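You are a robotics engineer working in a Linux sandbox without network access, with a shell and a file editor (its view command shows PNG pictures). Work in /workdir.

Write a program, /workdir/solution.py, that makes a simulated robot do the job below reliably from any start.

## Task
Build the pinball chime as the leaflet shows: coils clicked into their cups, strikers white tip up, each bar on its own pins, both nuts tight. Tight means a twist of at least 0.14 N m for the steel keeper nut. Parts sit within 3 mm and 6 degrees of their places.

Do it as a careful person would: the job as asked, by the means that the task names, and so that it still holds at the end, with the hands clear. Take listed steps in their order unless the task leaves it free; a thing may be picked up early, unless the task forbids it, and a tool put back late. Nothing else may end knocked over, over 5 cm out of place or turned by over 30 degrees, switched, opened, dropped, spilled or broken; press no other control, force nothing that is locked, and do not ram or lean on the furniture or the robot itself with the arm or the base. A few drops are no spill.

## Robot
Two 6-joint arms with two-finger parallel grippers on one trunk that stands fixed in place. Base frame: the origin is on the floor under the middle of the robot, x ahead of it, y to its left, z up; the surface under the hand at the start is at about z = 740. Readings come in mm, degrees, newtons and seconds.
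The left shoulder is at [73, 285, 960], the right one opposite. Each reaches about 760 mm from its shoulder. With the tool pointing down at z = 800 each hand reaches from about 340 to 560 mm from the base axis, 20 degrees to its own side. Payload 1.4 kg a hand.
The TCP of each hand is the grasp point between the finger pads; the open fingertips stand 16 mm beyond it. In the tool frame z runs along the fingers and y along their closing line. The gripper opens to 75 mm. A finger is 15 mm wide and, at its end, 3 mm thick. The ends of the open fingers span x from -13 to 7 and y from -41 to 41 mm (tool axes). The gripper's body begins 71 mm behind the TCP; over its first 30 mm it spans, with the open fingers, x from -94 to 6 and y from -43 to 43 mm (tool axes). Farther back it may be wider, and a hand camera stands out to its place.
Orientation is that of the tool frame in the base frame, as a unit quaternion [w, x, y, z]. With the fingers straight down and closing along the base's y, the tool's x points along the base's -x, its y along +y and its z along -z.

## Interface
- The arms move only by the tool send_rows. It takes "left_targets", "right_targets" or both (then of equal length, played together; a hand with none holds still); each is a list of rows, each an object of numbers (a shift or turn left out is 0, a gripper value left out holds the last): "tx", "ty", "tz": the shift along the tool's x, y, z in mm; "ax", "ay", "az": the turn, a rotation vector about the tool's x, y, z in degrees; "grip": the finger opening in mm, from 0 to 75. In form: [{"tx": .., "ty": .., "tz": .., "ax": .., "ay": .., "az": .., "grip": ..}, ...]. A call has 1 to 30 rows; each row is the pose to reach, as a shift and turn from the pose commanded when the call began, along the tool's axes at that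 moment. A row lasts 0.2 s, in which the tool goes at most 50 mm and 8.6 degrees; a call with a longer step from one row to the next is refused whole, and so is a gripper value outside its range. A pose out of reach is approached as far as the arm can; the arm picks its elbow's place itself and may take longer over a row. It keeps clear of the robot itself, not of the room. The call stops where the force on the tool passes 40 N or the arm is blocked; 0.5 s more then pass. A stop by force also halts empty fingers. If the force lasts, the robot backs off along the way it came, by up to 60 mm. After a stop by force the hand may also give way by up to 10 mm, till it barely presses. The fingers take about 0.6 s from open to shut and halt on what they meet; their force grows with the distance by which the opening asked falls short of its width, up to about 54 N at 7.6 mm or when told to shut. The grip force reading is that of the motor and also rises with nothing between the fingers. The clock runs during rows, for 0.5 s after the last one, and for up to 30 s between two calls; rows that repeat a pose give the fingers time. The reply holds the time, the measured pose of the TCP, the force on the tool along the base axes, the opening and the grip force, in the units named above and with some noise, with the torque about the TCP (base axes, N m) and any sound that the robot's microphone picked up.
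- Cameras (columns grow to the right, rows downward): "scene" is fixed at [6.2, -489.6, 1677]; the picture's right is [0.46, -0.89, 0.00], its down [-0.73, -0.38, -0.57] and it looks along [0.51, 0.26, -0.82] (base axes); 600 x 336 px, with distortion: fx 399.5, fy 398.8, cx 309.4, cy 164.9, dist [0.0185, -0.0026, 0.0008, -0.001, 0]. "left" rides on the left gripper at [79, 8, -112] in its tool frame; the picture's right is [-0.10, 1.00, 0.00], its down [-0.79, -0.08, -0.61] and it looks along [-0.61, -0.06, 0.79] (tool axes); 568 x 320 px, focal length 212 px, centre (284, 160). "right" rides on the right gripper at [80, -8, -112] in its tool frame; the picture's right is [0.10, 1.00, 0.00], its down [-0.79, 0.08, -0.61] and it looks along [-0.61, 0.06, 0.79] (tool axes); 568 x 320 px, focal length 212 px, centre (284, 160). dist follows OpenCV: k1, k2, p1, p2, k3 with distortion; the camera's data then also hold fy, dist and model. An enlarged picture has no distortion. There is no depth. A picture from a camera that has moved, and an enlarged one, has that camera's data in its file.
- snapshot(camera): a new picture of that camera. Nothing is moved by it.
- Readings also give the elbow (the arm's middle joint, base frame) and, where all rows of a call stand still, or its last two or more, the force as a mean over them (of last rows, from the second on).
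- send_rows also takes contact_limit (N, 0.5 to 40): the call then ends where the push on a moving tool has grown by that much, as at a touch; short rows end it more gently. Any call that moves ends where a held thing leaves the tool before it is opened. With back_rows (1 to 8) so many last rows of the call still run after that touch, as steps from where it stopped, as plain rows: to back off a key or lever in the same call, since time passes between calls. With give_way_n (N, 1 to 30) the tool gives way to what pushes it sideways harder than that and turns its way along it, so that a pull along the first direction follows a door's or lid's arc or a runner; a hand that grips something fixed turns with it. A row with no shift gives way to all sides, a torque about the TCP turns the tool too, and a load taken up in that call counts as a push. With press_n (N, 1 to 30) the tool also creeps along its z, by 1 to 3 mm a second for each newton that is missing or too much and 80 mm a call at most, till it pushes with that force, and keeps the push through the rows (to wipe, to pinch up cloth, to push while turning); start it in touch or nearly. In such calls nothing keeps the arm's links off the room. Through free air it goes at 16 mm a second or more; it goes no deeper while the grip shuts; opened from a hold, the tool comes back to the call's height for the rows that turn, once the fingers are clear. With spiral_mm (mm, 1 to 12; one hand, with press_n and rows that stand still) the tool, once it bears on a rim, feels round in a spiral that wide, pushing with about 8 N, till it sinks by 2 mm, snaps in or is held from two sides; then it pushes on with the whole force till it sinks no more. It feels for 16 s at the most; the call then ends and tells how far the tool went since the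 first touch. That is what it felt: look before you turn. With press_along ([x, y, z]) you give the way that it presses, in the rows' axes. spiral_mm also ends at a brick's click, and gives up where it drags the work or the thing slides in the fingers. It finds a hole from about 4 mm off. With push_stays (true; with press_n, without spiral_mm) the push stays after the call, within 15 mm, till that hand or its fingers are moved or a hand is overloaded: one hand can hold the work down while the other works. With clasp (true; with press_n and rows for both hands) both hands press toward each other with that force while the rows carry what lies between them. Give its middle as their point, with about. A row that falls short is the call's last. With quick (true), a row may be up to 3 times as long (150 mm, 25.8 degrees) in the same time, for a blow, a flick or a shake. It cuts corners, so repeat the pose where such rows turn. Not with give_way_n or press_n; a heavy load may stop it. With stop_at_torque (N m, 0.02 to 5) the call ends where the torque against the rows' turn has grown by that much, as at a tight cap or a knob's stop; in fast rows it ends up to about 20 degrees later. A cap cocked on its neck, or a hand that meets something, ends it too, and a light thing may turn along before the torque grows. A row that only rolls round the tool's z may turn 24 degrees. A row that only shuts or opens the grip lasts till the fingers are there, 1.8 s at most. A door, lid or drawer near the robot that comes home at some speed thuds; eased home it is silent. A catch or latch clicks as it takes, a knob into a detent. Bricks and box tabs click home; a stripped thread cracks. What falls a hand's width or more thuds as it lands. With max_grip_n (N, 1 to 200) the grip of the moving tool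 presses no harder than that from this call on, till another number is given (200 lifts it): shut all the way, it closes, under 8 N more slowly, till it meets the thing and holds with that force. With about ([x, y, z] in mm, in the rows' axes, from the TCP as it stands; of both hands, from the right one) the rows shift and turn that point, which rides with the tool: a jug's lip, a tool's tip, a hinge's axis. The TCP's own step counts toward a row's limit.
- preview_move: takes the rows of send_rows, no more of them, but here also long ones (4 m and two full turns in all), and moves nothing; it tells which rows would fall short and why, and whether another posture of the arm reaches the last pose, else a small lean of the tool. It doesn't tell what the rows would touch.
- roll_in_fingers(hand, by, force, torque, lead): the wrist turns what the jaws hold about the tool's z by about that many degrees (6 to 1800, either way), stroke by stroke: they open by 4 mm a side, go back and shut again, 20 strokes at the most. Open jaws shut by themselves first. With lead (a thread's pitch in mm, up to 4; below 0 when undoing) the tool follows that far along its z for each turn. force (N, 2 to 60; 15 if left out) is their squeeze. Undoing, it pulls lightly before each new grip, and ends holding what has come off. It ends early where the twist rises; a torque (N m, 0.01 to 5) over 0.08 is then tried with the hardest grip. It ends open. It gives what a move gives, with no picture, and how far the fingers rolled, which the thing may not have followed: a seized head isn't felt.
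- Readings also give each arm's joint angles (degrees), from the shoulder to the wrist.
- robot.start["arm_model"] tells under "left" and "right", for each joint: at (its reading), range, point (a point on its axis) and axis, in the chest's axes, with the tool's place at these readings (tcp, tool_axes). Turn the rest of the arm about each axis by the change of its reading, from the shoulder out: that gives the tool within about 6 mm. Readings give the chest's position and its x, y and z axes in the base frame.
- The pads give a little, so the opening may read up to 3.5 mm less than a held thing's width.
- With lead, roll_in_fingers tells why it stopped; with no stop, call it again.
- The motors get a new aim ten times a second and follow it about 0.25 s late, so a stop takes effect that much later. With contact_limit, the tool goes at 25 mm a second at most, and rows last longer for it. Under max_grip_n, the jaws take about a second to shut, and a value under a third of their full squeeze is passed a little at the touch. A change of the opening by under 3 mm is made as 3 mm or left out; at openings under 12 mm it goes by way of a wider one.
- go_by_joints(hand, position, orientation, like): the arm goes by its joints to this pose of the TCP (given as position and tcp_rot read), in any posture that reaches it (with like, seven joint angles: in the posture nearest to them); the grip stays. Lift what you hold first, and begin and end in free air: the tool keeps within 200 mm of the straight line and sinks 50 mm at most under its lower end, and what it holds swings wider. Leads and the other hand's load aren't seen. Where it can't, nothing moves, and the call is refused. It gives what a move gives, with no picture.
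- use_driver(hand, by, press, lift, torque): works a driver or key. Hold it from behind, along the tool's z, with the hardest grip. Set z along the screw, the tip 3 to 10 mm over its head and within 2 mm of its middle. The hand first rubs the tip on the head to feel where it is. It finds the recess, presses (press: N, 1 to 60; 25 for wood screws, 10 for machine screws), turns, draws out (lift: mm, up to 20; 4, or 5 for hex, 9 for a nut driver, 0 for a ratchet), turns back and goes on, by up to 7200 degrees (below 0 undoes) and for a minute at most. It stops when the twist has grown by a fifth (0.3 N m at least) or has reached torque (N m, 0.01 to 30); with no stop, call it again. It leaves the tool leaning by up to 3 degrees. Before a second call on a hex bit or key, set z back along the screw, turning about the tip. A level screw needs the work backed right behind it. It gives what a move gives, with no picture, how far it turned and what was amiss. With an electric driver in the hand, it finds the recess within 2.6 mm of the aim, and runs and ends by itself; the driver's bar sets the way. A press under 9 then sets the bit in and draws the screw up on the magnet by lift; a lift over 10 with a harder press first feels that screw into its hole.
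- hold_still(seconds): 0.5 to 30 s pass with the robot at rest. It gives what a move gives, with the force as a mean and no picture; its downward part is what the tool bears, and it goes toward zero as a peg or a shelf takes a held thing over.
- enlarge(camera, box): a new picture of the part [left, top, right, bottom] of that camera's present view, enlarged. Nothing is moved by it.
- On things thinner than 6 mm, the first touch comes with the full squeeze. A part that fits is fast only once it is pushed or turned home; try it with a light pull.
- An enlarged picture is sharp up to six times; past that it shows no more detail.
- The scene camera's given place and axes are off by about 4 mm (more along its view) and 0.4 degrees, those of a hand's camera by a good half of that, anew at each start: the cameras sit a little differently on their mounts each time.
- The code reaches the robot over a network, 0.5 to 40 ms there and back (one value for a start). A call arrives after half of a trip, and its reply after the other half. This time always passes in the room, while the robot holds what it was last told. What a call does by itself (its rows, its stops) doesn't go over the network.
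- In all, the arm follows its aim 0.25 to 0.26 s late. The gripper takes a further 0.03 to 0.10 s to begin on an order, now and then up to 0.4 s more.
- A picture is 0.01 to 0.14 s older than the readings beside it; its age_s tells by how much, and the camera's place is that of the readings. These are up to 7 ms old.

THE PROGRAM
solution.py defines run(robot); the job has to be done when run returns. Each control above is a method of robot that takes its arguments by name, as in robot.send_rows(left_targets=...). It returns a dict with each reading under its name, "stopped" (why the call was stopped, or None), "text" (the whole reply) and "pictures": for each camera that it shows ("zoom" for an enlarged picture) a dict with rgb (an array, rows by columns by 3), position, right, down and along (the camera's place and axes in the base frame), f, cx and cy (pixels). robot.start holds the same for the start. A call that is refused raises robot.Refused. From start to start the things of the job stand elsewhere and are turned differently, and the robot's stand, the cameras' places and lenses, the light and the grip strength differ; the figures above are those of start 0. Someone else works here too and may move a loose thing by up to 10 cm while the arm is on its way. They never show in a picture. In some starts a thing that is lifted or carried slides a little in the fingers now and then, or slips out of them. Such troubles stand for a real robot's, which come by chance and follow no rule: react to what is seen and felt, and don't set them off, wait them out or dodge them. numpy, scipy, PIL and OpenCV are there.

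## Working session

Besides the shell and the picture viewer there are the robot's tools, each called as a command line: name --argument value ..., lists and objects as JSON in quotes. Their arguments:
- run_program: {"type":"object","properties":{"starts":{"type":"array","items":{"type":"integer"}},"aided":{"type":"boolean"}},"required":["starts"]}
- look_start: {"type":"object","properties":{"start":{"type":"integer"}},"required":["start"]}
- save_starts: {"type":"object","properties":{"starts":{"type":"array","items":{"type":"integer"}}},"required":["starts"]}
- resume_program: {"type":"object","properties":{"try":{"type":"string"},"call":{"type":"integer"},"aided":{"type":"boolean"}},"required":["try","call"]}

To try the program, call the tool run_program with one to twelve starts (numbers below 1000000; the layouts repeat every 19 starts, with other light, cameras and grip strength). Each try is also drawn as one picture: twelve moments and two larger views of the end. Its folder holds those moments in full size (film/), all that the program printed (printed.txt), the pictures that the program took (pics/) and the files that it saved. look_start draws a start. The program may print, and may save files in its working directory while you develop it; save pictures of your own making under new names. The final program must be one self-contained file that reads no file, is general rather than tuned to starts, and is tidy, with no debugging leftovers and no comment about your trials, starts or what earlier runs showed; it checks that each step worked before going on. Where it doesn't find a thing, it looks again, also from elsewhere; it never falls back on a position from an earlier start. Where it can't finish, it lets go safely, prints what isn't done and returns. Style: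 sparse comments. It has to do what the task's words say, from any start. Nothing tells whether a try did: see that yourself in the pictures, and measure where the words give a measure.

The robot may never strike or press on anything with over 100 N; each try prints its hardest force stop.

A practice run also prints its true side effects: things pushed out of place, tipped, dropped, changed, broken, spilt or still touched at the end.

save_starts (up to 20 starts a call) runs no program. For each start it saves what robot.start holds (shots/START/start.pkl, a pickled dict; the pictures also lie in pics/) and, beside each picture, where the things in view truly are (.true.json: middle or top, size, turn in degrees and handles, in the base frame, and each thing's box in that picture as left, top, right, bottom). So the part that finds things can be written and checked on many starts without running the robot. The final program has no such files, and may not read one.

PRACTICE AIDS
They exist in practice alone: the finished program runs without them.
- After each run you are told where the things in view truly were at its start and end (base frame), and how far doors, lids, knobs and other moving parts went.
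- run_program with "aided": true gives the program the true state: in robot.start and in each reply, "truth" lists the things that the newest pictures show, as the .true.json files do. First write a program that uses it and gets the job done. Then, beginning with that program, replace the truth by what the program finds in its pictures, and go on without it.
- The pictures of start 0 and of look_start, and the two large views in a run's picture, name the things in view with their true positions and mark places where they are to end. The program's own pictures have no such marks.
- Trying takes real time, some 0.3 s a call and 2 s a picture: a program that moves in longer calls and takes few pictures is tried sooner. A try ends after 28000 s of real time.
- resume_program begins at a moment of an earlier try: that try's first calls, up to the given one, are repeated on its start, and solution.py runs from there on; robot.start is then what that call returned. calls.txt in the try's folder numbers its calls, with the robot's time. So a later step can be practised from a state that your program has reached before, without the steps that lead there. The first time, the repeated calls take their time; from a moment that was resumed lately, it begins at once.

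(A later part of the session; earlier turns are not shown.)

```bash
cd /workdir; cat src/a_geo.py src/b_vis.py
```

```text
"""Builds the pinball chime: coils, strikers, bars, keeper strip, nuts.

Every pick and every placement is servoed with a hand camera: edge models of the parts are
fitted to its pictures, so the held part and its seat are measured in the same view.
"""
from collections import namedtuple
from contextlib import suppress

import cv2
import numpy as np
from scipy.spatial import ConvexHull, cKDTree
from scipy.spatial.transform import Rotation

UP = np.array([0.0, 0.0, 1.0])


# ---------------------------------------------------------------- poses

def rot(v):
    return cv2.Rodrigues(np.radians(np.asarray(v, float)))[0]


def rotvec(R):
    return Rotation.from_matrix(R[:3, :3]).as_rotvec(degrees=True)


def pose(p=(0, 0, 0), R=None):
    T = np.eye(4)
    T[:3, 3] = p
    if R is not None:
        T[:3, :3] = R
    return T


def flat(x, y, z, yaw=0.0):
    return pose((x, y, z), rot((0, 0, yaw)))


def inv(T):
    return pose(-T[:3, :3].T @ T[:3, 3], T[:3, :3].T)


def apply(T, P):
    return np.asarray(P, float) @ T[:3, :3].T + T[:3, 3]


def nudge(T, d):
    """T shifted and turned along its own axes."""
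    return T @ pose(d[:3], rot(d[3:]))


def gap(A, B):
    """The nudge that takes A to B."""
    D = inv(A) @ B
    return np.r_[D[:3, 3], rotvec(D)]


def unit(v):
    v = np.asarray(v, float)
    return v / np.maximum(np.linalg.norm(v, axis=-1, keepdims=True), 1e-9)


def norm(v):
    return float(np.linalg.norm(v))


def wrap(a, period=360.0):
    return (a + period / 2) % period - period / 2


def yaw_of(T):
    return float(np.degrees(np.arctan2(T[1, 0], T[0, 0])))


def lean_of(T):
    return float(np.degrees(np.arccos(np.clip(T[2, 2], -1, 1))))


def bearing(v):
    return float(np.degrees(np.arctan2(v[1], v[0])))


def downward(heading, tilt):
    """Tool axes: the fingers point down, leaning by tilt toward heading, and close level."""
    return rot((0, 0, heading)) @ rot((0, -tilt, 0)) @ np.diag([-1.0, 1.0, -1.0])


def heading_of(T):
    return bearing(T[:3, 1]) - 90


def tilt_of(T):
    return float(np.degrees(np.arctan2(-T[2, 0], -T[2, 2])))


def raised(T, dz):
    return pose((0, 0, dz)) @ T


def yawed(T, angles):
    return [flat(0, 0, 0, angle) @ T for angle in angles]


def lying(T):
    return abs(T[2, 2]) < 0.85


# ---------------------------------------------------------------- edge models

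# How a surface differs from what lies beside it: brightness, red over green, yellow over blue.
LIGHT, DARK, RED, YELLOW, ANY = (1, 0, 0), (-1, 0, 0), (0, 1, 0), (0, 0, 1), (0, 0, 0)
CHANNELS = np.array([[1 / 3, 1 / 3, 1 / 3], [1, -1, 0], [0.5, 0.5, -1]], np.float32)
FAR, BOTH, NEAR = 1, 0, -1


class Shape:
    """Edge samples and occluding solids of an upright thing, in its own axes."""

    def __init__(self):
        self.marks = np.zeros((0, 14))
        self.walls = np.zeros((0, 9))
        self.rods = np.zeros((0, 5))
        self.boxes = np.zeros((0, 6))

    def mark(self, points, tangent, outward, tone, side=BOTH, weight=1.0):
        n = len(points)
        rows = [np.broadcast_to(np.asarray(v, float), (n, 3)) for v in (points, tangent, outward, tone)]
        self.marks = np.vstack([self.marks, np.c_[np.hstack(rows), np.full(n, side), np.full(n, weight)]])

    def circle(self, x, y, z, r, tone, side=BOTH, hole=False, weight=1.0, n=None):
        n = n or int(np.clip(round(r) * 4, 16, 40))
        a = (np.arange(n) + 0.5) * 2 * np.pi / n
        out = np.c_[np.cos(a), np.sin(a), 0 * a]
        self.mark(out * r + (x, y, z), np.cross(UP, out), -out if hole else out, tone, side, weight)

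    def line(self, a, b, outward, tone, side=BOTH, step=5.0, weight=1.0):
        a, b = np.array(a, float), np.array(b, float)
        n = max(2, round(norm(b - a) / step))
        self.mark(a + ((np.arange(n) + 0.5) / n)[:, None] * (b - a), unit(b - a), outward, tone, side, weight)

    def outline(self, x, y, z, w, l, corner, tone, side=BOTH, step=5.0, weight=1.0):
        c = np.array([x, y, z], float)
        for s in (-1, 1):
            ends = min(step, (w - 2 * corner) / 5), min(step, (l - 2 * corner) / 5)
            self.line(c + (corner - w / 2, s * l / 2, 0), c + (w / 2 - corner, s * l / 2, 0),
                      (0, s, 0), tone, side, ends[0], weight)
            self.line(c + (s * w / 2, corner - l / 2, 0), c + (s * w / 2, l / 2 - corner, 0),
                      (s, 0, 0), tone, side, ends[1], weight)

    def wall(self, x, y, z0, z1, r, tone, n=5, weight=1.0):
        zs = z0 + (np.arange(n) + 0.5) / n * (z1 - z0)
        self.walls = np.vstack([self.walls] + [(x, y, z, r, s, *tone, weight) for z in zs for s in (-1, 1)])

    def rod(self, x, y, z0, z1, r):
        self.rods = np.vstack([self.rods, (x, y, z0, z1, r)])

    def box(self, x, y, z0, z1, w, l):
        self.boxes = np.vstack([self.boxes, (x - w / 2, y - l / 2, z0, x + w / 2, y + l / 2, z1)])

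    def add(self, other, at, weight=1.0):
        """Includes another shape, shifted by at."""
        x, y, z = at
        marks, walls = other.marks.copy(), other.walls.copy()
        marks[:, :3] += at
        walls[:, :3] += at
        marks[:, -1] *= weight
        walls[:, -1] *= weight
        if weight:
            self.marks, self.walls = np.vstack([self.marks, marks]), np.vstack([self.walls, walls])
        self.rods = np.vstack([self.rods, other.rods + (x, y, z, z, 0)])
        self.boxes = np.vstack([self.boxes, other.boxes + (x, y, z, x, y, z)])
        return self

    def cloud(self):
        """Points on the solids' tops and sides."""
        points = []
        for x, y, z0, z1, r in self.rods:
            a = np.linspace(0, 2 * np.pi, int(r) + 4, endpoint=False)
            points += [np.c_[x + k * np.cos(a), y + k * np.sin(a), 0 * a + z]
                       for k, z in [(r, z) for z in np.arange(z1, z0, -6.0)] + [(r / 2, z1)]]
        for x0, y0, _, x1, y1, z in self.boxes:
            grid = np.meshgrid(*(np.linspace(a, b, int((b - a) / 8) + 2) for a, b in ((x0, x1), (y0, y1))), z)
            points.append(np.reshape(grid, (3, -1)).T)
        return np.vstack(points)

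    def corners(self):
        low, high = self.marks[:, :3].min(0), self.marks[:, :3].max(0)
        return np.array([(x, y, z) for x in (low[0], high[0]) for y in (low[1], high[1]) for z in (0, high[2])])

    def edges(self, eye):
        """Points, tangents, outward ways, tones, weights, and which of them face the eye."""
        m, w = self.marks, self.walls
        facing = np.sum(unit(m[:, :3] - eye) * m[:, 6:9], 1)
        shown = (m[:, 12] == BOTH) | (facing * m[:, 12] > 0.03)
        to_eye = eye[:2] - w[:, :2]
        a = np.arctan2(to_eye[:, 1], to_eye[:, 0])
        a = a + w[:, 4] * np.arccos(np.minimum(w[:, 3] / np.maximum(np.hypot(*to_eye.T), 1e-6), 1))
        out = np.c_[np.cos(a), np.sin(a), 0 * a]
        return (np.vstack([m[:, :3], w[:, :3] + out * w[:, 3:4]]),
                np.vstack([m[:, 3:6], np.tile(UP, (len(w), 1))]), np.vstack([m[:, 6:9], out]),
                np.vstack([m[:, 9:12], w[:, 5:8]]), np.r_[m[:, 13], w[:, 8]],
                np.r_[shown, np.hypot(*to_eye.T) > 2 * w[:, 3]])

    def hides(self, P, eye, grow=-0.2):
        """Which points a solid hides from the eye."""
        D = eye - P
        D = np.where(np.abs(D) < 1e-6, 1e-6, D)[:, None]
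        P = P[:, None]
        r = self.rods
        o = P[..., :2] - r[:, :2]
        a, b = np.sum(D[..., :2] ** 2, -1), np.sum(o * D[..., :2], -1)
        root = b * b - a * (np.sum(o * o, -1) - (r[:, 4] + grow) ** 2)
        half = np.sqrt(np.maximum(root, 0))
        t0, t1 = (r[:, 2] - grow - P[..., 2]) / D[..., 2], (r[:, 3] + grow - P[..., 2]) / D[..., 2]
        first = np.maximum(np.maximum((-b - half) / a, np.minimum(t0, t1)), 0)
        last = np.minimum(np.minimum((-b + half) / a, np.maximum(t0, t1)), 1)
        hidden = ((root > 0) & (first < last)).any(1)
        t0, t1 = (self.boxes[:, :3] - grow - P) / D, (self.boxes[:, 3:] + grow - P) / D
        first, last = np.minimum(t0, t1).max(-1), np.maximum(t0, t1).min(-1)
        return hidden | (np.maximum(first, 0) < np.minimum(last, 1)).any(1)


# ---------------------------------------------------------------- pictures

class Picture:
    def __init__(self, data):
        self.rgb = np.asarray(data["rgb"])
        self.f, self.c = float(data["f"]), np.array([data["cx"], data["cy"]], float) - 0.5
        self.size = np.array(self.rgb.shape[1::-1])
        self.tones = cv2.GaussianBlur(self.rgb.astype(np.float32) @ CHANNELS.T, (0, 0), 0.8)
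        U, _, V = np.linalg.svd(np.array([data["right"], data["down"], data["along"]], float).T)
        self.pose = pose(data["position"], U @ V)

    def project(self, X):
        return self.f * X[..., :2] / np.maximum(X[..., 2:], 1e-3) + self.c

    def holds(self, X, margin):
        uv = self.project(X)
        return (X[..., 2] > 10) & (uv >= margin).all(-1) & (uv <= self.size - 1 - margin).all(-1)

    def sample(self, uv):
        uv = uv.astype(np.float32)
        return cv2.remap(self.tones, uv[..., 0], uv[..., 1], cv2.INTER_LINEAR, borderMode=cv2.BORDER_REPLICATE)


class View:
    """Pictures from one camera place, and what is known to stand in the way."""

    def __init__(self, pictures, veil=()):
        self.pictures = sorted(pictures, key=lambda p: p.f)
        self.veil = list(veil)
        self.solids = []

    def veiled(self, X):
        u = X[:, :2] / np.maximum(X[:, 2:], 1e-3)
        hidden = np.zeros(len(X), bool)
        for hull in self.veil:
            e = np.roll(hull, -1, 0) - hull
            d = u[:, None] - hull
            hidden |= (e[:, 0] * d[..., 1] - e[:, 1] * d[..., 0] >= 0).all(1)
        return hidden

    def covered(self, X):
        hidden = np.zeros(len(X), bool)
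        for shape, T in self.solids:
            back = inv(T)
            hidden |= shape.hides(apply(back, X), back[:3, 3], 1.0)
        return hidden

    def blocked(self, X):
        return self.veiled(X) | self.covered(X)

    def source(self, X, margin=4):
        """For each point the sharpest picture that shows it, or -1."""
        which = np.full(X.shape[:-1], -1)
        for k, picture in enumerate(self.pictures):
            which[picture.holds(X, margin)] = k
        return which

    def tones(self, X):
        which = self.source(X, 0)
        out = np.zeros(X.shape, np.float32)
        for k, picture in enumerate(self.pictures):
            if (which == k).any():
                out[which == k] = picture.sample(picture.project(X))[which == k]
        return out, which

    def skin(self, T, r, heights):
        """The three tones on the near side of a cylinder, by height and angle; NaN where it is not seen."""
        a = np.radians(bearing(inv(T)[:3, 3]) + np.arange(-60, 61, 3))
        X = apply(T, np.dstack(np.broadcast_arrays(r * np.cos(a), r * np.sin(a), np.array(heights)[:, None])))
        tones, which = self.tones(X)
        tones[(which < 0) | self.blocked(X.reshape(-1, 3)).reshape(which.shape)] = np.nan
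        return np.moveaxis(tones, -1, 0)

    def visible(self, shape, T):
        """The edge samples of a shape at T (camera axes) that can be seen."""
        eye = inv(T)[:3, 3]
        P, tangent, out, tone, weight, shown = shape.edges(eye)
        X = apply(T, P)
        u = X[:, :2] / np.maximum(X[:, 2:], 1e-3)
        along, across = ((v @ T[:3, :3].T) for v in (tangent, out))
        along, across = (v[:, :2] - u * v[:, 2:] for v in (along, across))
        normal = unit(along[:, ::-1] * (1, -1))
        normal *= np.where(np.sum(normal * across, 1) < 0, -1, 1)[:, None]
        shown = shown & (self.source(X) >= 0) & (np.hypot(*along.T) > 0.15)
        k = np.flatnonzero(shown)
        k = k[~(shape.hides(P[k] + 0.4 * out[k], eye) | self.blocked(X[k]))]
        return k, P[k], X[k], normal[k], tone[k], weight[k]

    def find_edges(self, X, normal, tone, reach):
        """Offsets (mm) and strengths of the likeliest steps across each expected edge."""
        offset, strength = np.zeros((len(X), 4)), np.zeros((len(X), 4))
        which, grain = self.source(X), np.ones(len(X))
        for k, picture in enumerate(self.pictures):
            i = np.flatnonzero(which == k)
            if not len(i):
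                continue
            grain[i] = X[i, 2] / picture.f
            half = int(np.clip(reach / np.median(grain[i]), 3, 50)) + 2
            s = np.arange(-half, half + 1)
            uv = picture.project(X[i])[:, None] + s[:, None] * normal[i, None]
            side = 1.5 * normal[i, None, ::-1] * (1, -1)
            line = (picture.sample(uv) + picture.sample(uv + side) + picture.sample(uv - side)) / 3
            step = (line[:, :-2] - line[:, 2:]) / (line[:, 1:-1, :1] + 25)
            r = np.where(tone[i].any(1)[:, None], np.sum(step * tone[i, None], -1),
                         np.sqrt(np.sum(step ** 2 * (1, 0.5, 0.3), -1)))
            a, b, c = r[:, :-2], r[:, 1:-1], r[:, 2:]
            peak = np.where((b > a) & (b >= c) & (b > 0), b, 0)
            peak = peak * (peak > 0.3 * cv2.dilate(peak, np.ones((1, 9), np.uint8)))
            place = s[2:-2] + 0.5 * (a - c) / np.minimum(a - 2 * b + c, -1e-6)
            best = np.argsort(-peak * np.exp(-(s[2:-2] / half) ** 2), 1)[:, :4]
            peak = np.take_along_axis(peak, best, 1)
            offset[i] = np.where(peak > 0, np.take_along_axis(place, best, 1), 0) * grain[i, None]
            strength[i] = peak ** 3 / (peak ** 3 + 0.055 ** 3)
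        return offset, strength, grain


class Fit:
    """A shape's pose in camera axes, refined on the edges of a view.

    sigma is the trust in the start pose along the shape's axes (mm, degrees), about pivot.
    score is the share of the visible edges that was found; whole, the share of all edges of the worse half.
    """

    def __init__(self, view, shape, T, sigma, reach, pivot=(0, 0, 0)):
        self.T, self.score, self.whole, self.count, self.info = T, 0.0, 0.0, 0, np.zeros((6, 6))
        shift = pose(pivot)
        start, prior = T @ shift, np.diag(1 / np.asarray(sigma, float) ** 2)
        T, width = start, reach / 2
        for _ in range(14):
            _, P, X, normal, tone, weight = view.visible(shape, T @ inv(shift))
            if len(P) < 6:
                return
            offset, strength, grain = view.find_edges(X, normal, tone, 2.5 * width)
            sharp = 0.1 + 0.7 * grain
            way = np.c_[normal, -np.sum(normal * X[:, :2], 1) / X[:, 2]] @ T[:3, :3]
            J = np.c_[way, np.radians(np.cross(P - pivot, way))]
            away, d = gap(start, T), np.zeros(6)
            spread = np.maximum(width, sharp)[:, None]
            for _ in range(4):
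                like = strength * np.exp(-0.5 * ((offset - (J @ d)[:, None]) / spread) ** 2)
                total = like.sum(1)
                aim = (like * offset).sum(1) / np.maximum(total, 1e-9)
                w = weight * total / (total + 0.25) / np.maximum(0.4 * width, sharp) ** 2 / 4
                info = J.T @ (J * w[:, None])
                d = np.linalg.solve(info + prior, J.T @ (w * aim) - prior @ away)
            T = nudge(T, d)
            if width < 0.2 and np.abs(J @ d).mean() < 0.02:
                break
            width *= 0.6
        near = weight * (strength * np.exp(-0.5 * ((offset - (J @ d)[:, None]) / (1.3 * sharp[:, None])) ** 2)).max(1)
        self.T, self.info, self.count = T @ inv(shift), info, len(P)
        self.score = float(near.sum() / weight.sum())
        eye = inv(self.T)[:3, 3]
        every, _, out, _, weights, shown = shape.edges(eye)
        shown &= ~shape.hides(every + 0.4 * out, eye)
        weights = weights * np.where(view.covered(apply(self.T, every)), 0.25, 1)
        axis = int(np.argmax(np.ptp(every, axis=0) * (1, 1.2, 1)))
        seen, every = (Q[:, axis] - (every[:, axis].min() + every[:, axis].max()) / 2 for Q in (P, every))
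        self.whole = min(near @ (k * seen > 0) / max(weights @ (shown & (k * every > 0)), 1) for k in (-1, 1))


def seek(view, camera, shape, centre, reach, poses, cell, count=6):
    """Likely places within reach of centre for a shape in one of the poses, by edge matching on level planes."""
    eye = camera[:3, 3] - centre
    pad = int(np.hypot(*apply(poses[0], shape.corners())[:, :2].T).max() / cell) + 3
    n = int(reach / cell)
    grid = np.arange(-n - pad, n + pad + 1) * cell
    gx, gy = np.meshgrid(grid + centre[0], grid + centre[1])
    slopes, maps = {}, {}

    def response(z, tone, sector):
        if z not in slopes:
            X = apply(inv(camera), np.dstack([gx, gy, np.full(gx.shape, centre[2] + z)]))
            tones, which = view.tones(X)
            seen = np.where(view.veiled(X.reshape(-1, 3)).reshape(gx.shape), 0, which + 1).astype(np.uint8)
            box = np.ones((3, 3), np.uint8)
            whole = (seen > 0) & (cv2.dilate(seen, box) == cv2.erode(seen, box))
            scale = whole[..., None] / (cv2.blur(tones[..., 0], (3, 3))[..., None] + 25) / 4
            slopes[z] = [(cv2.Sobel(tones, -1, *d) * scale).astype(np.float32) for d in ((1, 0), (0, 1))], seen > 0
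        if (z, tone, sector) not in maps:
            (sx, sy), seen = slopes[z]
            c, s = np.float32(np.cos(sector * np.pi / 8)), np.float32(np.sin(sector * np.pi / 8))
            across, along = -(c * sx + s * sy), c * sy - s * sx
            if any(tone):
                r = across @ np.float32(tone) - 1.2 * np.abs(along @ np.float32(tone))
            else:
                w = np.float32((1, 0.5, 0.3))
                r = np.sqrt(across ** 2 @ w) - 1.2 * np.sqrt(along ** 2 @ w)
            r = cv2.dilate(np.clip(r * 120, 0, 12).astype(np.uint8), np.ones((3, 3), np.uint8))
            maps[z, tone, sector] = np.where(seen, r, 4).astype(np.uint16)
        return maps[z, tone, sector]

    best, which = np.zeros((2 * n + 1,) * 2), np.zeros((2 * n + 1,) * 2, int)
    for k, T in enumerate(poses):
        local = apply(inv(T), eye)
        P, tangent, out, tones, weight, shown = shape.edges(local)
        share = np.cumsum(weight * (shown & ~shape.hides(P + 0.4 * out, local) & (np.abs(tangent @ T[2, :3]) < 0.8)))
        used = np.searchsorted(share, (np.arange(140) + 0.5) / 140 * share[-1])
        P, tangent, out = apply(T, P[used]), tangent[used] @ T[:3, :3].T, out[used] @ T[:3, :3].T
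        ray = (P - eye) / (P - eye)[:, 2:]
        normals = np.cross(tangent - ray * tangent[:, 2:], UP)
        normals *= np.where(np.sum(normals * (out - ray * out[:, 2:]), 1) < 0, -1, 1)[:, None]
        total = np.zeros(best.shape, np.uint16)
        for p, normal, tone in zip(P, normals, tones[used]):
            i, j = np.round(p[:2] / cell).astype(int) + pad
            r = response(round(p[2] / cell) * cell, tuple(tone), round(bearing(normal) / 22.5) % 16)
            total += r[j:j + 2 * n + 1, i:i + 2 * n + 1]
        total = cv2.blur(total.astype(np.float32), (3, 3))
        which, best = np.where(total > best, k, which), np.maximum(total, best)
    found = []
    for _ in range(count):
        j, i = np.unravel_index(best.argmax(), best.shape)
        found.append(pose(centre + cell * np.array([i - n, j - n, 0])) @ poses[which[j, i]])
        cv2.circle(best, (int(i), int(j)), int(3 + 4 / cell), 0, -1)
    return found
```

```bash
cd /workdir; cat src/c_parts.py src/d_arm.py
```

```text
# ---------------------------------------------------------------- the parts (mm; origins at their feet)

TABLE = 740.0
PLATE, RING, GROMMET, PIN_TOP, SHOULDER, STUD_TOP = 6.0, 12.6, 66.2, 80.0, 72.7, 87.5
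BLOCK_TOP, RAILS = 21.0, 14.0
BACK_ROW, STUD_X, NUT_SEAT = 40.0, 100.0, SHOULDER + 5
TIGHT = 0.14  # N m
# Per note: its place across the frame, the length of its bar and the span of the bar's holes.
NOTES = {"long": (-56.0, 170.0, 94.0), "medium": (0.0, 150.0, 83.0), "short": (56.0, 130.0, 72.0)}


def frame_shape():
    s = Shape()
    s.box(0, 0, 0, PLATE, 230, 140)
    s.outline(0, 0, PLATE, 230, 140, 7, RED, FAR, 4)
    s.outline(0, 0, PLATE, 230, 140, 7, ANY, NEAR, 4)
    for x, _, span in NOTES.values():
        s.circle(x, BACK_ROW - span / 2, RING, 19.48, LIGHT)
        s.circle(x, BACK_ROW - span / 2, RING, 16.26, LIGHT, hole=True)
        s.rod(x, BACK_ROW - span / 2, PLATE, RING - 0.5, 16)
        s.outline(x + 18.05, -61.94, PLATE, 20.34, 8.28, 0.5, LIGHT)
        for y in (BACK_ROW - span, BACK_ROW):
            s.rod(x, y, PLATE, GROMMET - 2.8, 4.5)
            s.wall(x, y, 22, GROMMET - 3, 4.5, ANY, weight=0.5)
            s.rod(x, y, GROMMET - 2.84, GROMMET, 6.78)
            s.circle(x, y, GROMMET, 6.78, RED, FAR)
            s.circle(x, y, GROMMET - 2.84, 6.78, RED, NEAR)
            s.rod(x, y, GROMMET, PIN_TOP - 0.7, 2.5)
            s.wall(x, y, GROMMET, PIN_TOP - 1.5, 2.54, ANY, 6)
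            s.circle(x, y, PIN_TOP - 0.94, 2.51, ANY, FAR)
    for x in (-STUD_X, STUD_X):
        s.rod(x, BACK_ROW, PLATE, SHOULDER, 6)
        s.wall(x, BACK_ROW, 22, SHOULDER, 6.0, ANY, 8)
        s.circle(x, BACK_ROW, SHOULDER, 6.0, ANY)
        s.rod(x, BACK_ROW, SHOULDER, STUD_TOP - 0.7, 2.4)
        s.wall(x, BACK_ROW, SHOULDER, STUD_TOP - 1.5, 2.42, ANY, 8)
        s.circle(x, BACK_ROW, STUD_TOP - 0.93, 2.5, ANY, FAR)
    return s


def block_shape():
    s = Shape()
    s.box(0, 0, 0, BLOCK_TOP, 190, 200)
    s.outline(0, 0, BLOCK_TOP, 190, 200, 6, YELLOW, FAR, 4)
    s.outline(0, 0, BLOCK_TOP, 190, 200, 6, ANY, NEAR, 4)
    s.outline(0, 0, 1, 190, 200, 6, YELLOW, NEAR, 6)
    return s


def coil_shape():
    s = Shape()
    s.rod(0, 0, 0, 37, 15.45)
    s.rod(0, 0, 37, 39.8, 15.9)
    s.circle(0, 0, 39.7, 15.98, ANY, FAR)
    s.circle(0, 0, 39.7, 5.7, LIGHT, hole=True)
    s.circle(0, 0, 37.0, 15.98, LIGHT, NEAR)
    s.wall(0, 0, 6, 34, 15.53, YELLOW, 12)
    s.circle(0, 0, 35.0, 15.53, (0, 1, -0.5), NEAR)
    s.circle(0, 0, 5.0, 15.53, (0, -1, 0.5), NEAR)
    return s


def striker_shape():
    s = Shape()
    s.rod(0, 0, 0, 53, 5.4)
    s.wall(0, 0, 2, 47, 5.48, ANY, 24)
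    s.wall(0, 0, 48.2, 52.3, 5.46, ANY, 5)
    s.circle(0, 0, 47.7, 5.46, ANY, NEAR)
    s.circle(0, 0, 55.8, 3.08, ANY)
    s.circle(0, 0, 0.7, 5.48, ANY, NEAR)
    return s


def nut_shape():
    s = Shape()
    s.rod(0, 0, 0, 4.1, 6.4)
    s.rod(0, 0, 4.4, 13.7, 9.2)
    s.circle(0, 0, 14, 9.17, ANY)
    s.circle(0, 0, 14, 2.7, ANY, hole=True, weight=1.5)
    s.wall(0, 0, 5, 12.5, 9.97, ANY, 6, 0.5)
    s.circle(0, 0, 4.2, 9.57, ANY, NEAR, weight=0.5)
    s.wall(0, 0, 0.6, 3.6, 6.5, ANY, 4)
    s.circle(0, 0, 0, 6.5, ANY, NEAR)
    return s


def tumbled_shape(kind):
    """A round part as it shows from any side."""
    sections, circles = {
        "coil": ([(0, 39.8, 15.53, YELLOW)],
                 [(0.1, 15.98), (0.1, 5.7), (5, 15.53), (35, 15.53), (39.7, 15.98), (39.7, 5.7)]),
        "striker": ([(0, 47.7, 5.48, ANY), (47.7, 53, 5.48, ANY)], [(0.1, 5.3), (47.7, 5.48), (55.8, 3.08)]),
        "nut": ([(0, 4.2, 6.5, ANY), (4.2, 14, 9.9, ANY)], [(0, 6.4), (0, 2.7), (4.2, 9.3), (14, 9.2), (14, 2.7)]),
    }[kind]
    s = Shape()
    for low, high, r, tone in sections:
        inset = min(0.15 * (high - low), 0.4 * r)
        s.rod(0, 0, low, high, 0.97 * r)
        s.wall(0, 0, low + inset, high - inset, r, tone, int((high - low) / 2) + 1)
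    for z, r in circles:
        s.circle(0, 0, z, r, ANY)
    if kind == "striker":  # the white tip shows far better than the mirroring steel
        s.marks[s.marks[:, 2] > 47, -1], s.walls[s.walls[:, 2] > 47, -1] = 2, 5
    return s


def bar_shape(length, span):
    s = Shape()
    s.box(0, 0, 0, 4, 31.6, length - 2)
    s.outline(0, 0, 4, 32, length, 4, ANY, step=4)
    s.outline(0, 0, 0, 32, length, 4, ANY, NEAR, step=6, weight=0.5)
    s.marks[np.abs(s.marks[:, 7]) > 0.9, 13] *= 3
    for y in (-span / 2, span / 2):
        s.circle(0, y, 4, 2.98, LIGHT, hole=True, n=24)
    return s


def strip_shape():
    s = Shape()
    s.box(0, 0, 0, 5, 222, 19.6)
    s.outline(0, 0, 5, 224, 20, 4, RED, FAR, 4)
    s.outline(0, 0, 0, 224, 20, 4, RED, NEAR, 4)
    for x, r in ((-STUD_X, 2.95), (-56, 3.46), (0, 3.46), (56, 3.46), (STUD_X, 2.95)):
        s.circle(x, 0, 5, r, RED, hole=True, n=20)
    return s


def finger_shape(width):
    """The fingers' outlines as a hand camera sees them, in tool axes."""
    s = Shape()
    for k in (-1, 1):
        for a, b, out, step in (((7.7, 2.25, 8.5), (7.7, 5.55, -9.5), (0, k, 0), 1.5),
                                ((7.9, 7.07, -16.5), (7.9, 20.9, -49.5), (0, k, 0), 3),
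                                ((7.7, 1.0, 11.5), (7.7, 1.6, 11.5), UP, 0.05),
                                ((-17.4, 0, 0.5), (-26.5, 0, -14.5), (0, -k, 0), 2),
                                ((-26.5, 0, -14.5), (-39.5, 0, -34.5), (0, -k, 0), 3)):
            a, b = ((x, k * (width / 2 + u), z) for x, u, z in (a, b))
            s.line(a, b, out, DARK, step=step)
    return s


def hand_pieces(width):
    """Convex pieces of the fingers, then of the gripper's body and camera, in tool axes."""
    tip = [(8, 0, 12.5), (8, 2.5, 12.5), (5, 0, 16), (-7, 0, 16), (-7, 3, 16), (5, 3, 16)]
    knee = [(8, 0, -12), (8, 6.5, -12), (-26, 0, -12), (-26, 6.5, -12)]
    flare = [(8, 0, -45), (8, 20, -45), (-60, 0, -45), (-60, 20, -45)]
    root = [(8, 0, -71), (8, 26, -71), (8, 25, -56), (-94, 0, -71), (-94, 26, -71), (-94, 26, -60), (-94, 0, -60)]
    pieces = [np.array([(x, k * (width / 2 + u), z) for x, u, z in a + b], float)
              for k in (-1, 1) for a, b in ((tip, knee), (knee, flare), (flare, root))]
    for xs, ys, zs in (((-94, 6), (-43, 43), (-101, -63)), ((-90, -2), (-50, 50), (-200, -80)),
                       ((62, 100), (-24, 24), (-136, -98))):
        pieces.append(np.array([(x, y, z) for x in xs for y in ys for z in zs], float))
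    return pieces


# ---------------------------------------------------------------- the arms

class Failed(Exception):
    pass


class Hopeless(Failed):
    """Trying again would not help."""


class Lost(Failed):
    """A thing is not where it was thought to be."""

    def __init__(self, thing):
        super().__init__(f"the {thing.name} was lost from sight")
        self.thing = thing


class Chain:
    """Kinematics of one arm."""
    JOINTS = [0, 1, 3, 4, 5, 6]

    def __init__(self, model, chest):
        self.zero, self.range, points, axes = (np.array(model[k], float)[self.JOINTS]
                                               for k in ("at", "range", "point", "axis"))
        self.points, self.axes = points + chest, unit(axes)
        U, _, V = np.linalg.svd(np.array(model["tool_axes"], float).T)
        self.tool = pose(np.array(model["tcp"]) + chest, U @ V)
        self.base = self.points[0]

    def forward(self, q):
        """The tool's pose and its Jacobian (base axes, per degree)."""
        R, t, axes, points = np.eye(3), np.zeros(3), np.zeros((6, 3)), np.zeros((6, 3))
        for i in range(6):
            axes[i], points[i] = R @ self.axes[i], R @ self.points[i] + t
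            R = R @ rot(self.axes[i] * (q[i] - self.zero[i]))
            t = points[i] - R @ self.points[i]
        T = pose(t, R) @ self.tool
        return T, np.vstack([np.radians(np.cross(axes, T[:3, 3] - points)).T, axes.T])

    def inverse(self, T):
        """Joint angles for a tool pose, or None; they are not held to the joints' ranges."""
        way = bearing(T[:3, 3] - self.base)
        q = np.array([way * self.axes[0, 2], 40, 70, 50, 90, 0])
        start, J = self.forward(q)
        q[5] = wrap(heading_of(T) - heading_of(start)) * np.sign(J[5, 5])
        scale = np.array([1, 1, 1, 4, 4, 4.0])
        stretched = 0
        for _ in range(30):
            now, J = self.forward(q)
            e = np.r_[T[:3, 3] - now[:3, 3], np.degrees(cv2.Rodrigues(T[:3, :3] @ now[:3, :3].T)[0][:, 0])] * scale
            if np.abs(e).max() < 0.05:
                return q
            J = J * scale[:, None]
            d = np.linalg.solve(J.T @ J + 0.01 * np.eye(6), J.T @ e)
            q = q + d * min(1, 25 / np.abs(d).max())
            q[2], stretched = max(q[2], 18), stretched + (q[2] < 18)
            if stretched > 3:
                break
        return None

    def room(self, q):
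        """Degrees left to a joint limit, to a nearly straight elbow, where the arm lurches, or to the trunk."""
        return float(min(*(q - self.range[:, 0]), *(self.range[:, 1] - q), 0.7 * (q[2] - 29), 3 * (71 - q[0])))


class Arm:
    """One arm. Poses are true ones: the readings corrected by joint errors learnt from the camera."""
    STIFFNESS = np.array([80, 80, 80, 10.5, 10.5, 10.5])  # N m a radian

    def __init__(self, robot, side, state):
        self.robot, self.side, self.state = robot, side, state
        self.chain = Chain(robot.start["arm_model"][side], np.array(robot.start["chest position"], float))
        self.lens = Picture(robot.start["pictures"][side])
        self.mount = inv(self.read) @ self.lens.pose
        self.errors = np.zeros(6)
        self.doubt = np.diag([1.0, 1.5, 1.5, 2.0, 2.0, 2.5, 6.0, 6.0, 1.0]) ** 2
        self.anchor, self.anchor_place, self.heard = None, None, ""
        self.load, self.held, self.parked = None, None, None
        self.aim, self.lag = self.read, np.eye(4)

    def reading(self, name):
        return self.state[f"{self.side}_{name}"]

    @property
    def read(self):
        w, x, y, z = self.reading("tcp_rot")
        return pose(self.reading("position"), Rotation.from_quat([x, y, z, w]).as_matrix())

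    @property
    def joints(self):
        return np.array(self.reading("joint angles"), float)[Chain.JOINTS]

    @property
    def width(self):
        return float(self.reading("grip_width"))

    @property
    def wrench(self):
        return np.r_[self.reading("wrist_force"), self.reading("torque")]

    @property
    def tool(self):
        q = self.joints
        return self.chain.forward(q + self.errors)[0] @ inv(self.chain.forward(q)[0]) @ self.read

    @property
    def camera(self):
        return self.tool @ self.mount

    def room(self, T):
        """How far (degrees) the arm is from its limits at T; the room round the shoulders is out of bounds."""
        q, base = self.chain.inverse(T), self.chain.base[:2]
        if q is None or norm(T[:2, 3] - base * (1, -1)) < 300 or norm((T @ self.mount)[:2, 3] - base) < 90:
            return -99.0
        return min(self.chain.room(q - self.errors), self.chain.room(q) + 2)

    def lowest(self, T):
        """The height of the lowest point of the hand and its load, with the tool at T."""
        points = hand_pieces(self.width) + ([apply(self.held, self.load.own.corners())] if self.load else [])
        return float(apply(T, np.vstack(points))[:, 2].min())

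    def as_read(self, T):
        """What the readings will be with the tool at T."""
        q = self.chain.inverse(T)
        q = self.joints if q is None else q - self.errors
        return self.chain.forward(q)[0] @ inv(self.chain.forward(q + self.errors)[0]) @ T

    def take(self, reply):
        self.state.update({k: v for k, v in reply.items() if k != "pictures"})
        self.heard += " ".join(line for line in reply["text"].splitlines() if line.startswith("heard"))
        if reply["stopped"] or "out of reach" in reply["text"]:
            self.aim = self.read
        if self.load and self.width < self.load.width / 2:
            raise Lost(self.load)
        return not reply["stopped"] and "out of reach" not in reply["text"]

    def send(self, steps, grip=None, **options):
        rows = [dict(zip(("tx", "ty", "tz", "ax", "ay", "az"), map(float, d))) for d in steps]
        if grip is not None:
            for row in rows:
                row["grip"] = float(np.clip(grip, 0, 75))
        reply = self.robot.send_rows(**{self.side + "_targets": rows}, **options)
        self.aim = nudge(self.aim, steps[-1])
        return self.take(reply)

    def line(self, start, goal, step, turn=7.0):
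        """A way for the TCP, straight but round the shoulder; the hand turns as if each joint turned evenly."""
        a, b, d = self.chain.inverse(start), self.chain.inverse(goal), gap(start, goal)
        centre = self.chain.base[:2]
        nearest = min(240, norm(start[:2, 3] - centre), norm(goal[:2, 3] - centre))

        def at(s):
            T = nudge(start, s * d)
            T[:2, 3] = centre + unit(T[:2, 3] - centre) * max(nearest, norm(T[:2, 3] - centre))
            if a is not None and b is not None and s < 0.999:
                T[:3, :3] = self.chain.forward(a + s * (b - a))[0][:3, :3]
            return T

        swing = sum(norm(gap(at(s), at(s + 0.25))[3:]) for s in (0, 0.25, 0.5, 0.75))
        n = int(np.ceil(max(norm(d[:3]) / step, swing / turn, 1e-3) * 1.1))
        speeds = [1] * n if step < 8 or n < 2 else [0.4, 0.8] + [1] * (n - 2) + [0.75, 0.45, 0.15]
        return [at(s) for s in np.cumsum(speeds) / sum(speeds)]

    def steer(self, path, grip=None, **options):
        """Leads the aim on through poses (as read); says whether it got to the end."""
        rows = []
        for A, B in zip([self.aim] + path, path):
            d = gap(A, B)
            n = int(max(norm(d[:3]) / 45, norm(d[3:]) / 8.3)) + 1
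            rows += [nudge(A, d * (k + 1) / n) for k in range(n)]
        while rows:
            steps = np.array([gap(self.aim, T) for T in rows[:30]])
            far = np.linalg.norm(np.diff(steps[:, 3:], axis=0), axis=1) > 8.5
            n = 1 + int(np.argmax(np.r_[far, True]))
            if not self.send(steps[:n], grip, **options):
                return False
            rows = rows[n:]
        return True

    def move(self, goal, step=35.0, grip=None, **options):
        return self.steer(self.line(self.aim, self.as_read(goal) @ self.lag, step), grip, **options)

    def lift(self, by, step=4.0):
        return self.steer(self.line(self.aim, raised(self.aim, by), step))

    def ramp(self, low, high, wrist, grip, step):
        """Comes down with each joint turning its usual way, so that friction always leaves the same lag."""
        way = np.where(low >= high, 1, -1)
        way[[0, 4, 5]] = 1
        slack = way * np.array([0.4, 0.35, 0.35, wrist, wrist, wrist])
        path = [self.chain.forward(low + (high - low) * s - slack * max(0, 1.5 * s - 0.5))[0]
                for s in np.linspace(1, 0, 7)]
        done = self.steer(self.line(self.aim, path[0], step) + path + path[-1:], grip)
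        self.lag = inv(self.read) @ self.aim
        return done

    def approach(self, goal, grip=None, step=16.0):
        low, high = (self.chain.inverse(raised(self.as_read(goal) @ self.lag, dz)) for dz in (0, 12))
        return self.move(goal, 8, grip) if low is None or high is None else self.ramp(low, high, 1.2, grip, step)

    def trim(self, point, shift, grip=None):
        """Shifts a point of the hand with the wrist joints at rest, which is more exact."""
        q = self.chain.inverse(self.aim)
        if q is None:
            return self.steer([pose(shift) @ self.aim], grip)
        local = apply(inv(self.tool), point)
        places = np.array([apply(self.chain.forward(q + self.errors + 0.1 * e)[0], local) for e in np.eye(4, 6, -1)])
        J = (places[1:] - places[0]).T / 0.1
        solve = np.linalg.solve(J.T @ J + 0.05 * np.eye(3), J.T)
        low, high = (q + np.r_[solve @ d, 0, 0, 0] for d in (shift, shift + 10 * UP))
        return self.ramp(low, high, 0, grip, 16)

    def pushing(self, point, forces, slant=0.0):
        """Aims at which a blocked point of the hand pushes down with these forces.

        The joints are so soft that an aim straight below the hand would push it far outward.
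        """
        q, way = self.joints, slant * unit((point - self.chain.base) * (1, 1, 0)) - UP
        T, J = self.chain.forward(q)
        torques = np.r_[np.degrees(way), np.cross(point - self.tool[:3, 3], way)] @ J / 1000
        return [self.chain.forward(q + force * np.degrees(torques / self.STIFFNESS))[0] @ inv(T) @ self.aim
                for force in forces]

    def jaws(self, width, force=None):
        options = {} if force is None else {"max_grip_n": force}
        return self.send([np.zeros(6)] * (2 if width > self.width else 4), width, **options)

    def settle(self):
        """Waits till the arm has stopped swaying."""
        for _ in range(4):
            before = self.read[:3, 3]
            self.take(self.robot.hold_still(seconds=0.5))
            if norm(self.read[:3, 3] - before) < 0.5:
                break

    def picture(self, box=None):
        if box is None:
            return Picture(self.robot.snapshot(camera=self.side)["pictures"][self.side])
        return Picture(self.robot.enlarge(camera=self.side, box=[int(v + 0.5) for v in box])["pictures"]["zoom"])

    def look(self, *details, wide=False):
        """A view with one enlarged picture for each set of points (base frame)."""
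        self.settle()
        pictures, size = [], self.lens.size.astype(float)
        for points in details:
            X = apply(inv(self.camera), points)
            uv = np.clip(self.lens.project(X[X[:, 2] > 10]), 0, size)
            if not len(uv):
                continue
            span = size * np.clip((np.ptp(uv, axis=0) + 12).dot(np.diag(1 / size)).max(), 1 / 5.5, 1)
            if span[0] > 0.85 * size[0]:
                wide = True
                continue
            corner = np.clip((uv.min(0) + uv.max(0) - span) / 2, 0, size - span)
            pictures.append(self.picture((*corner, *(corner + span))))
        if wide or not pictures:
            pictures.append(self.picture())
        return View(pictures, self.veil())

    def look_round(self):
        wide, (w, h) = self.look().pictures, self.lens.size
        boxes = [(x * w, y * h, (x + 0.38) * w, (y + 0.38) * h) for x in (0, 0.31, 0.62) for y in (0, 0.35)]
        return View(wide + [self.picture(box) for box in boxes], self.veil())

    def veil(self):
        """Outlines of the hand in its own camera's picture."""
        veil = []
        for piece in hand_pieces(self.width)[:-1]:
            X = apply(inv(self.mount), piece)
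            u = X[:, :2] / np.maximum(X[:, 2:], 5)
            u = (u[:, None] + 0.007 * np.array([(1, 1), (1, -1), (-1, 1), (-1, -1)])).reshape(-1, 2)
            veil.append(u[ConvexHull(u).vertices])
        return veil

    def find_mount(self):
        """Measures where the camera sits, from its picture of the open fingers."""
        shape = finger_shape(self.width)
        tips = [apply(self.tool, shape.marks[shape.marks[:, 1] * k > 0, :3]) for k in (-1, 1)]
        view = View(self.look(*tips, wide=True).pictures)
        fit = Fit(View(view.pictures[:1]), shape, inv(self.mount), (3, 3, 3, 0.01, 0.01, 0.01), 6)
        fit = Fit(view, shape, fit.T, (2, 2, 2, 0.01, 0.01, 0.01), 1.5)
        good = fit.score > 0.6 and norm(gap(inv(self.mount), fit.T)[:3]) < 12
        if good:
            self.mount = inv(fit.T)
        return good

    def learn(self, thing, fit):
        """Kalman step on the joint errors, from a sighting of a thing that stands level."""
        if self.anchor is not thing:
            self.anchor, self.anchor_place = thing, np.r_[thing.T[:2, 3], yaw_of(thing.T)]
            self.doubt[6:], self.doubt[:, 6:] = 0, 0
            self.doubt[6:, 6:] = np.diag([8.0, 8.0, 1.5]) ** 2
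        self.doubt += np.diag([0.05] * 6 + [0.2, 0.2, 0.05]) ** 2
        q, read = self.joints, self.read

        def mismatch(x):
            tool = self.chain.forward(q + x[:6])[0] @ inv(self.chain.forward(q)[0]) @ read
            return gap(tool @ self.mount @ fit.T, flat(x[6], x[7], thing.level, x[8]))

        x = np.r_[self.errors, self.anchor_place]
        r = mismatch(x)
        H = np.array([mismatch(x + 0.1 * e) - r for e in np.eye(9)]).T / 0.1
        noise = np.linalg.inv(fit.info + 1e-4 * np.eye(6)) + np.diag([1, 1, 1, 0.25, 0.25, 0.25]) ** 2
        if r @ np.linalg.solve(H @ self.doubt @ H.T + noise, r) > 25:
            self.doubt[6:, 6:] += np.diag([200.0, 200.0, 40.0]) ** 2
        S = H @ self.doubt @ H.T + noise
        if r @ np.linalg.solve(S, r) > 60:
            return
        K = self.doubt @ H.T @ np.linalg.inv(S)
        x -= K @ r
        self.doubt -= K @ H @ self.doubt
        self.errors, self.anchor_place = x[:6], x[6:]
```

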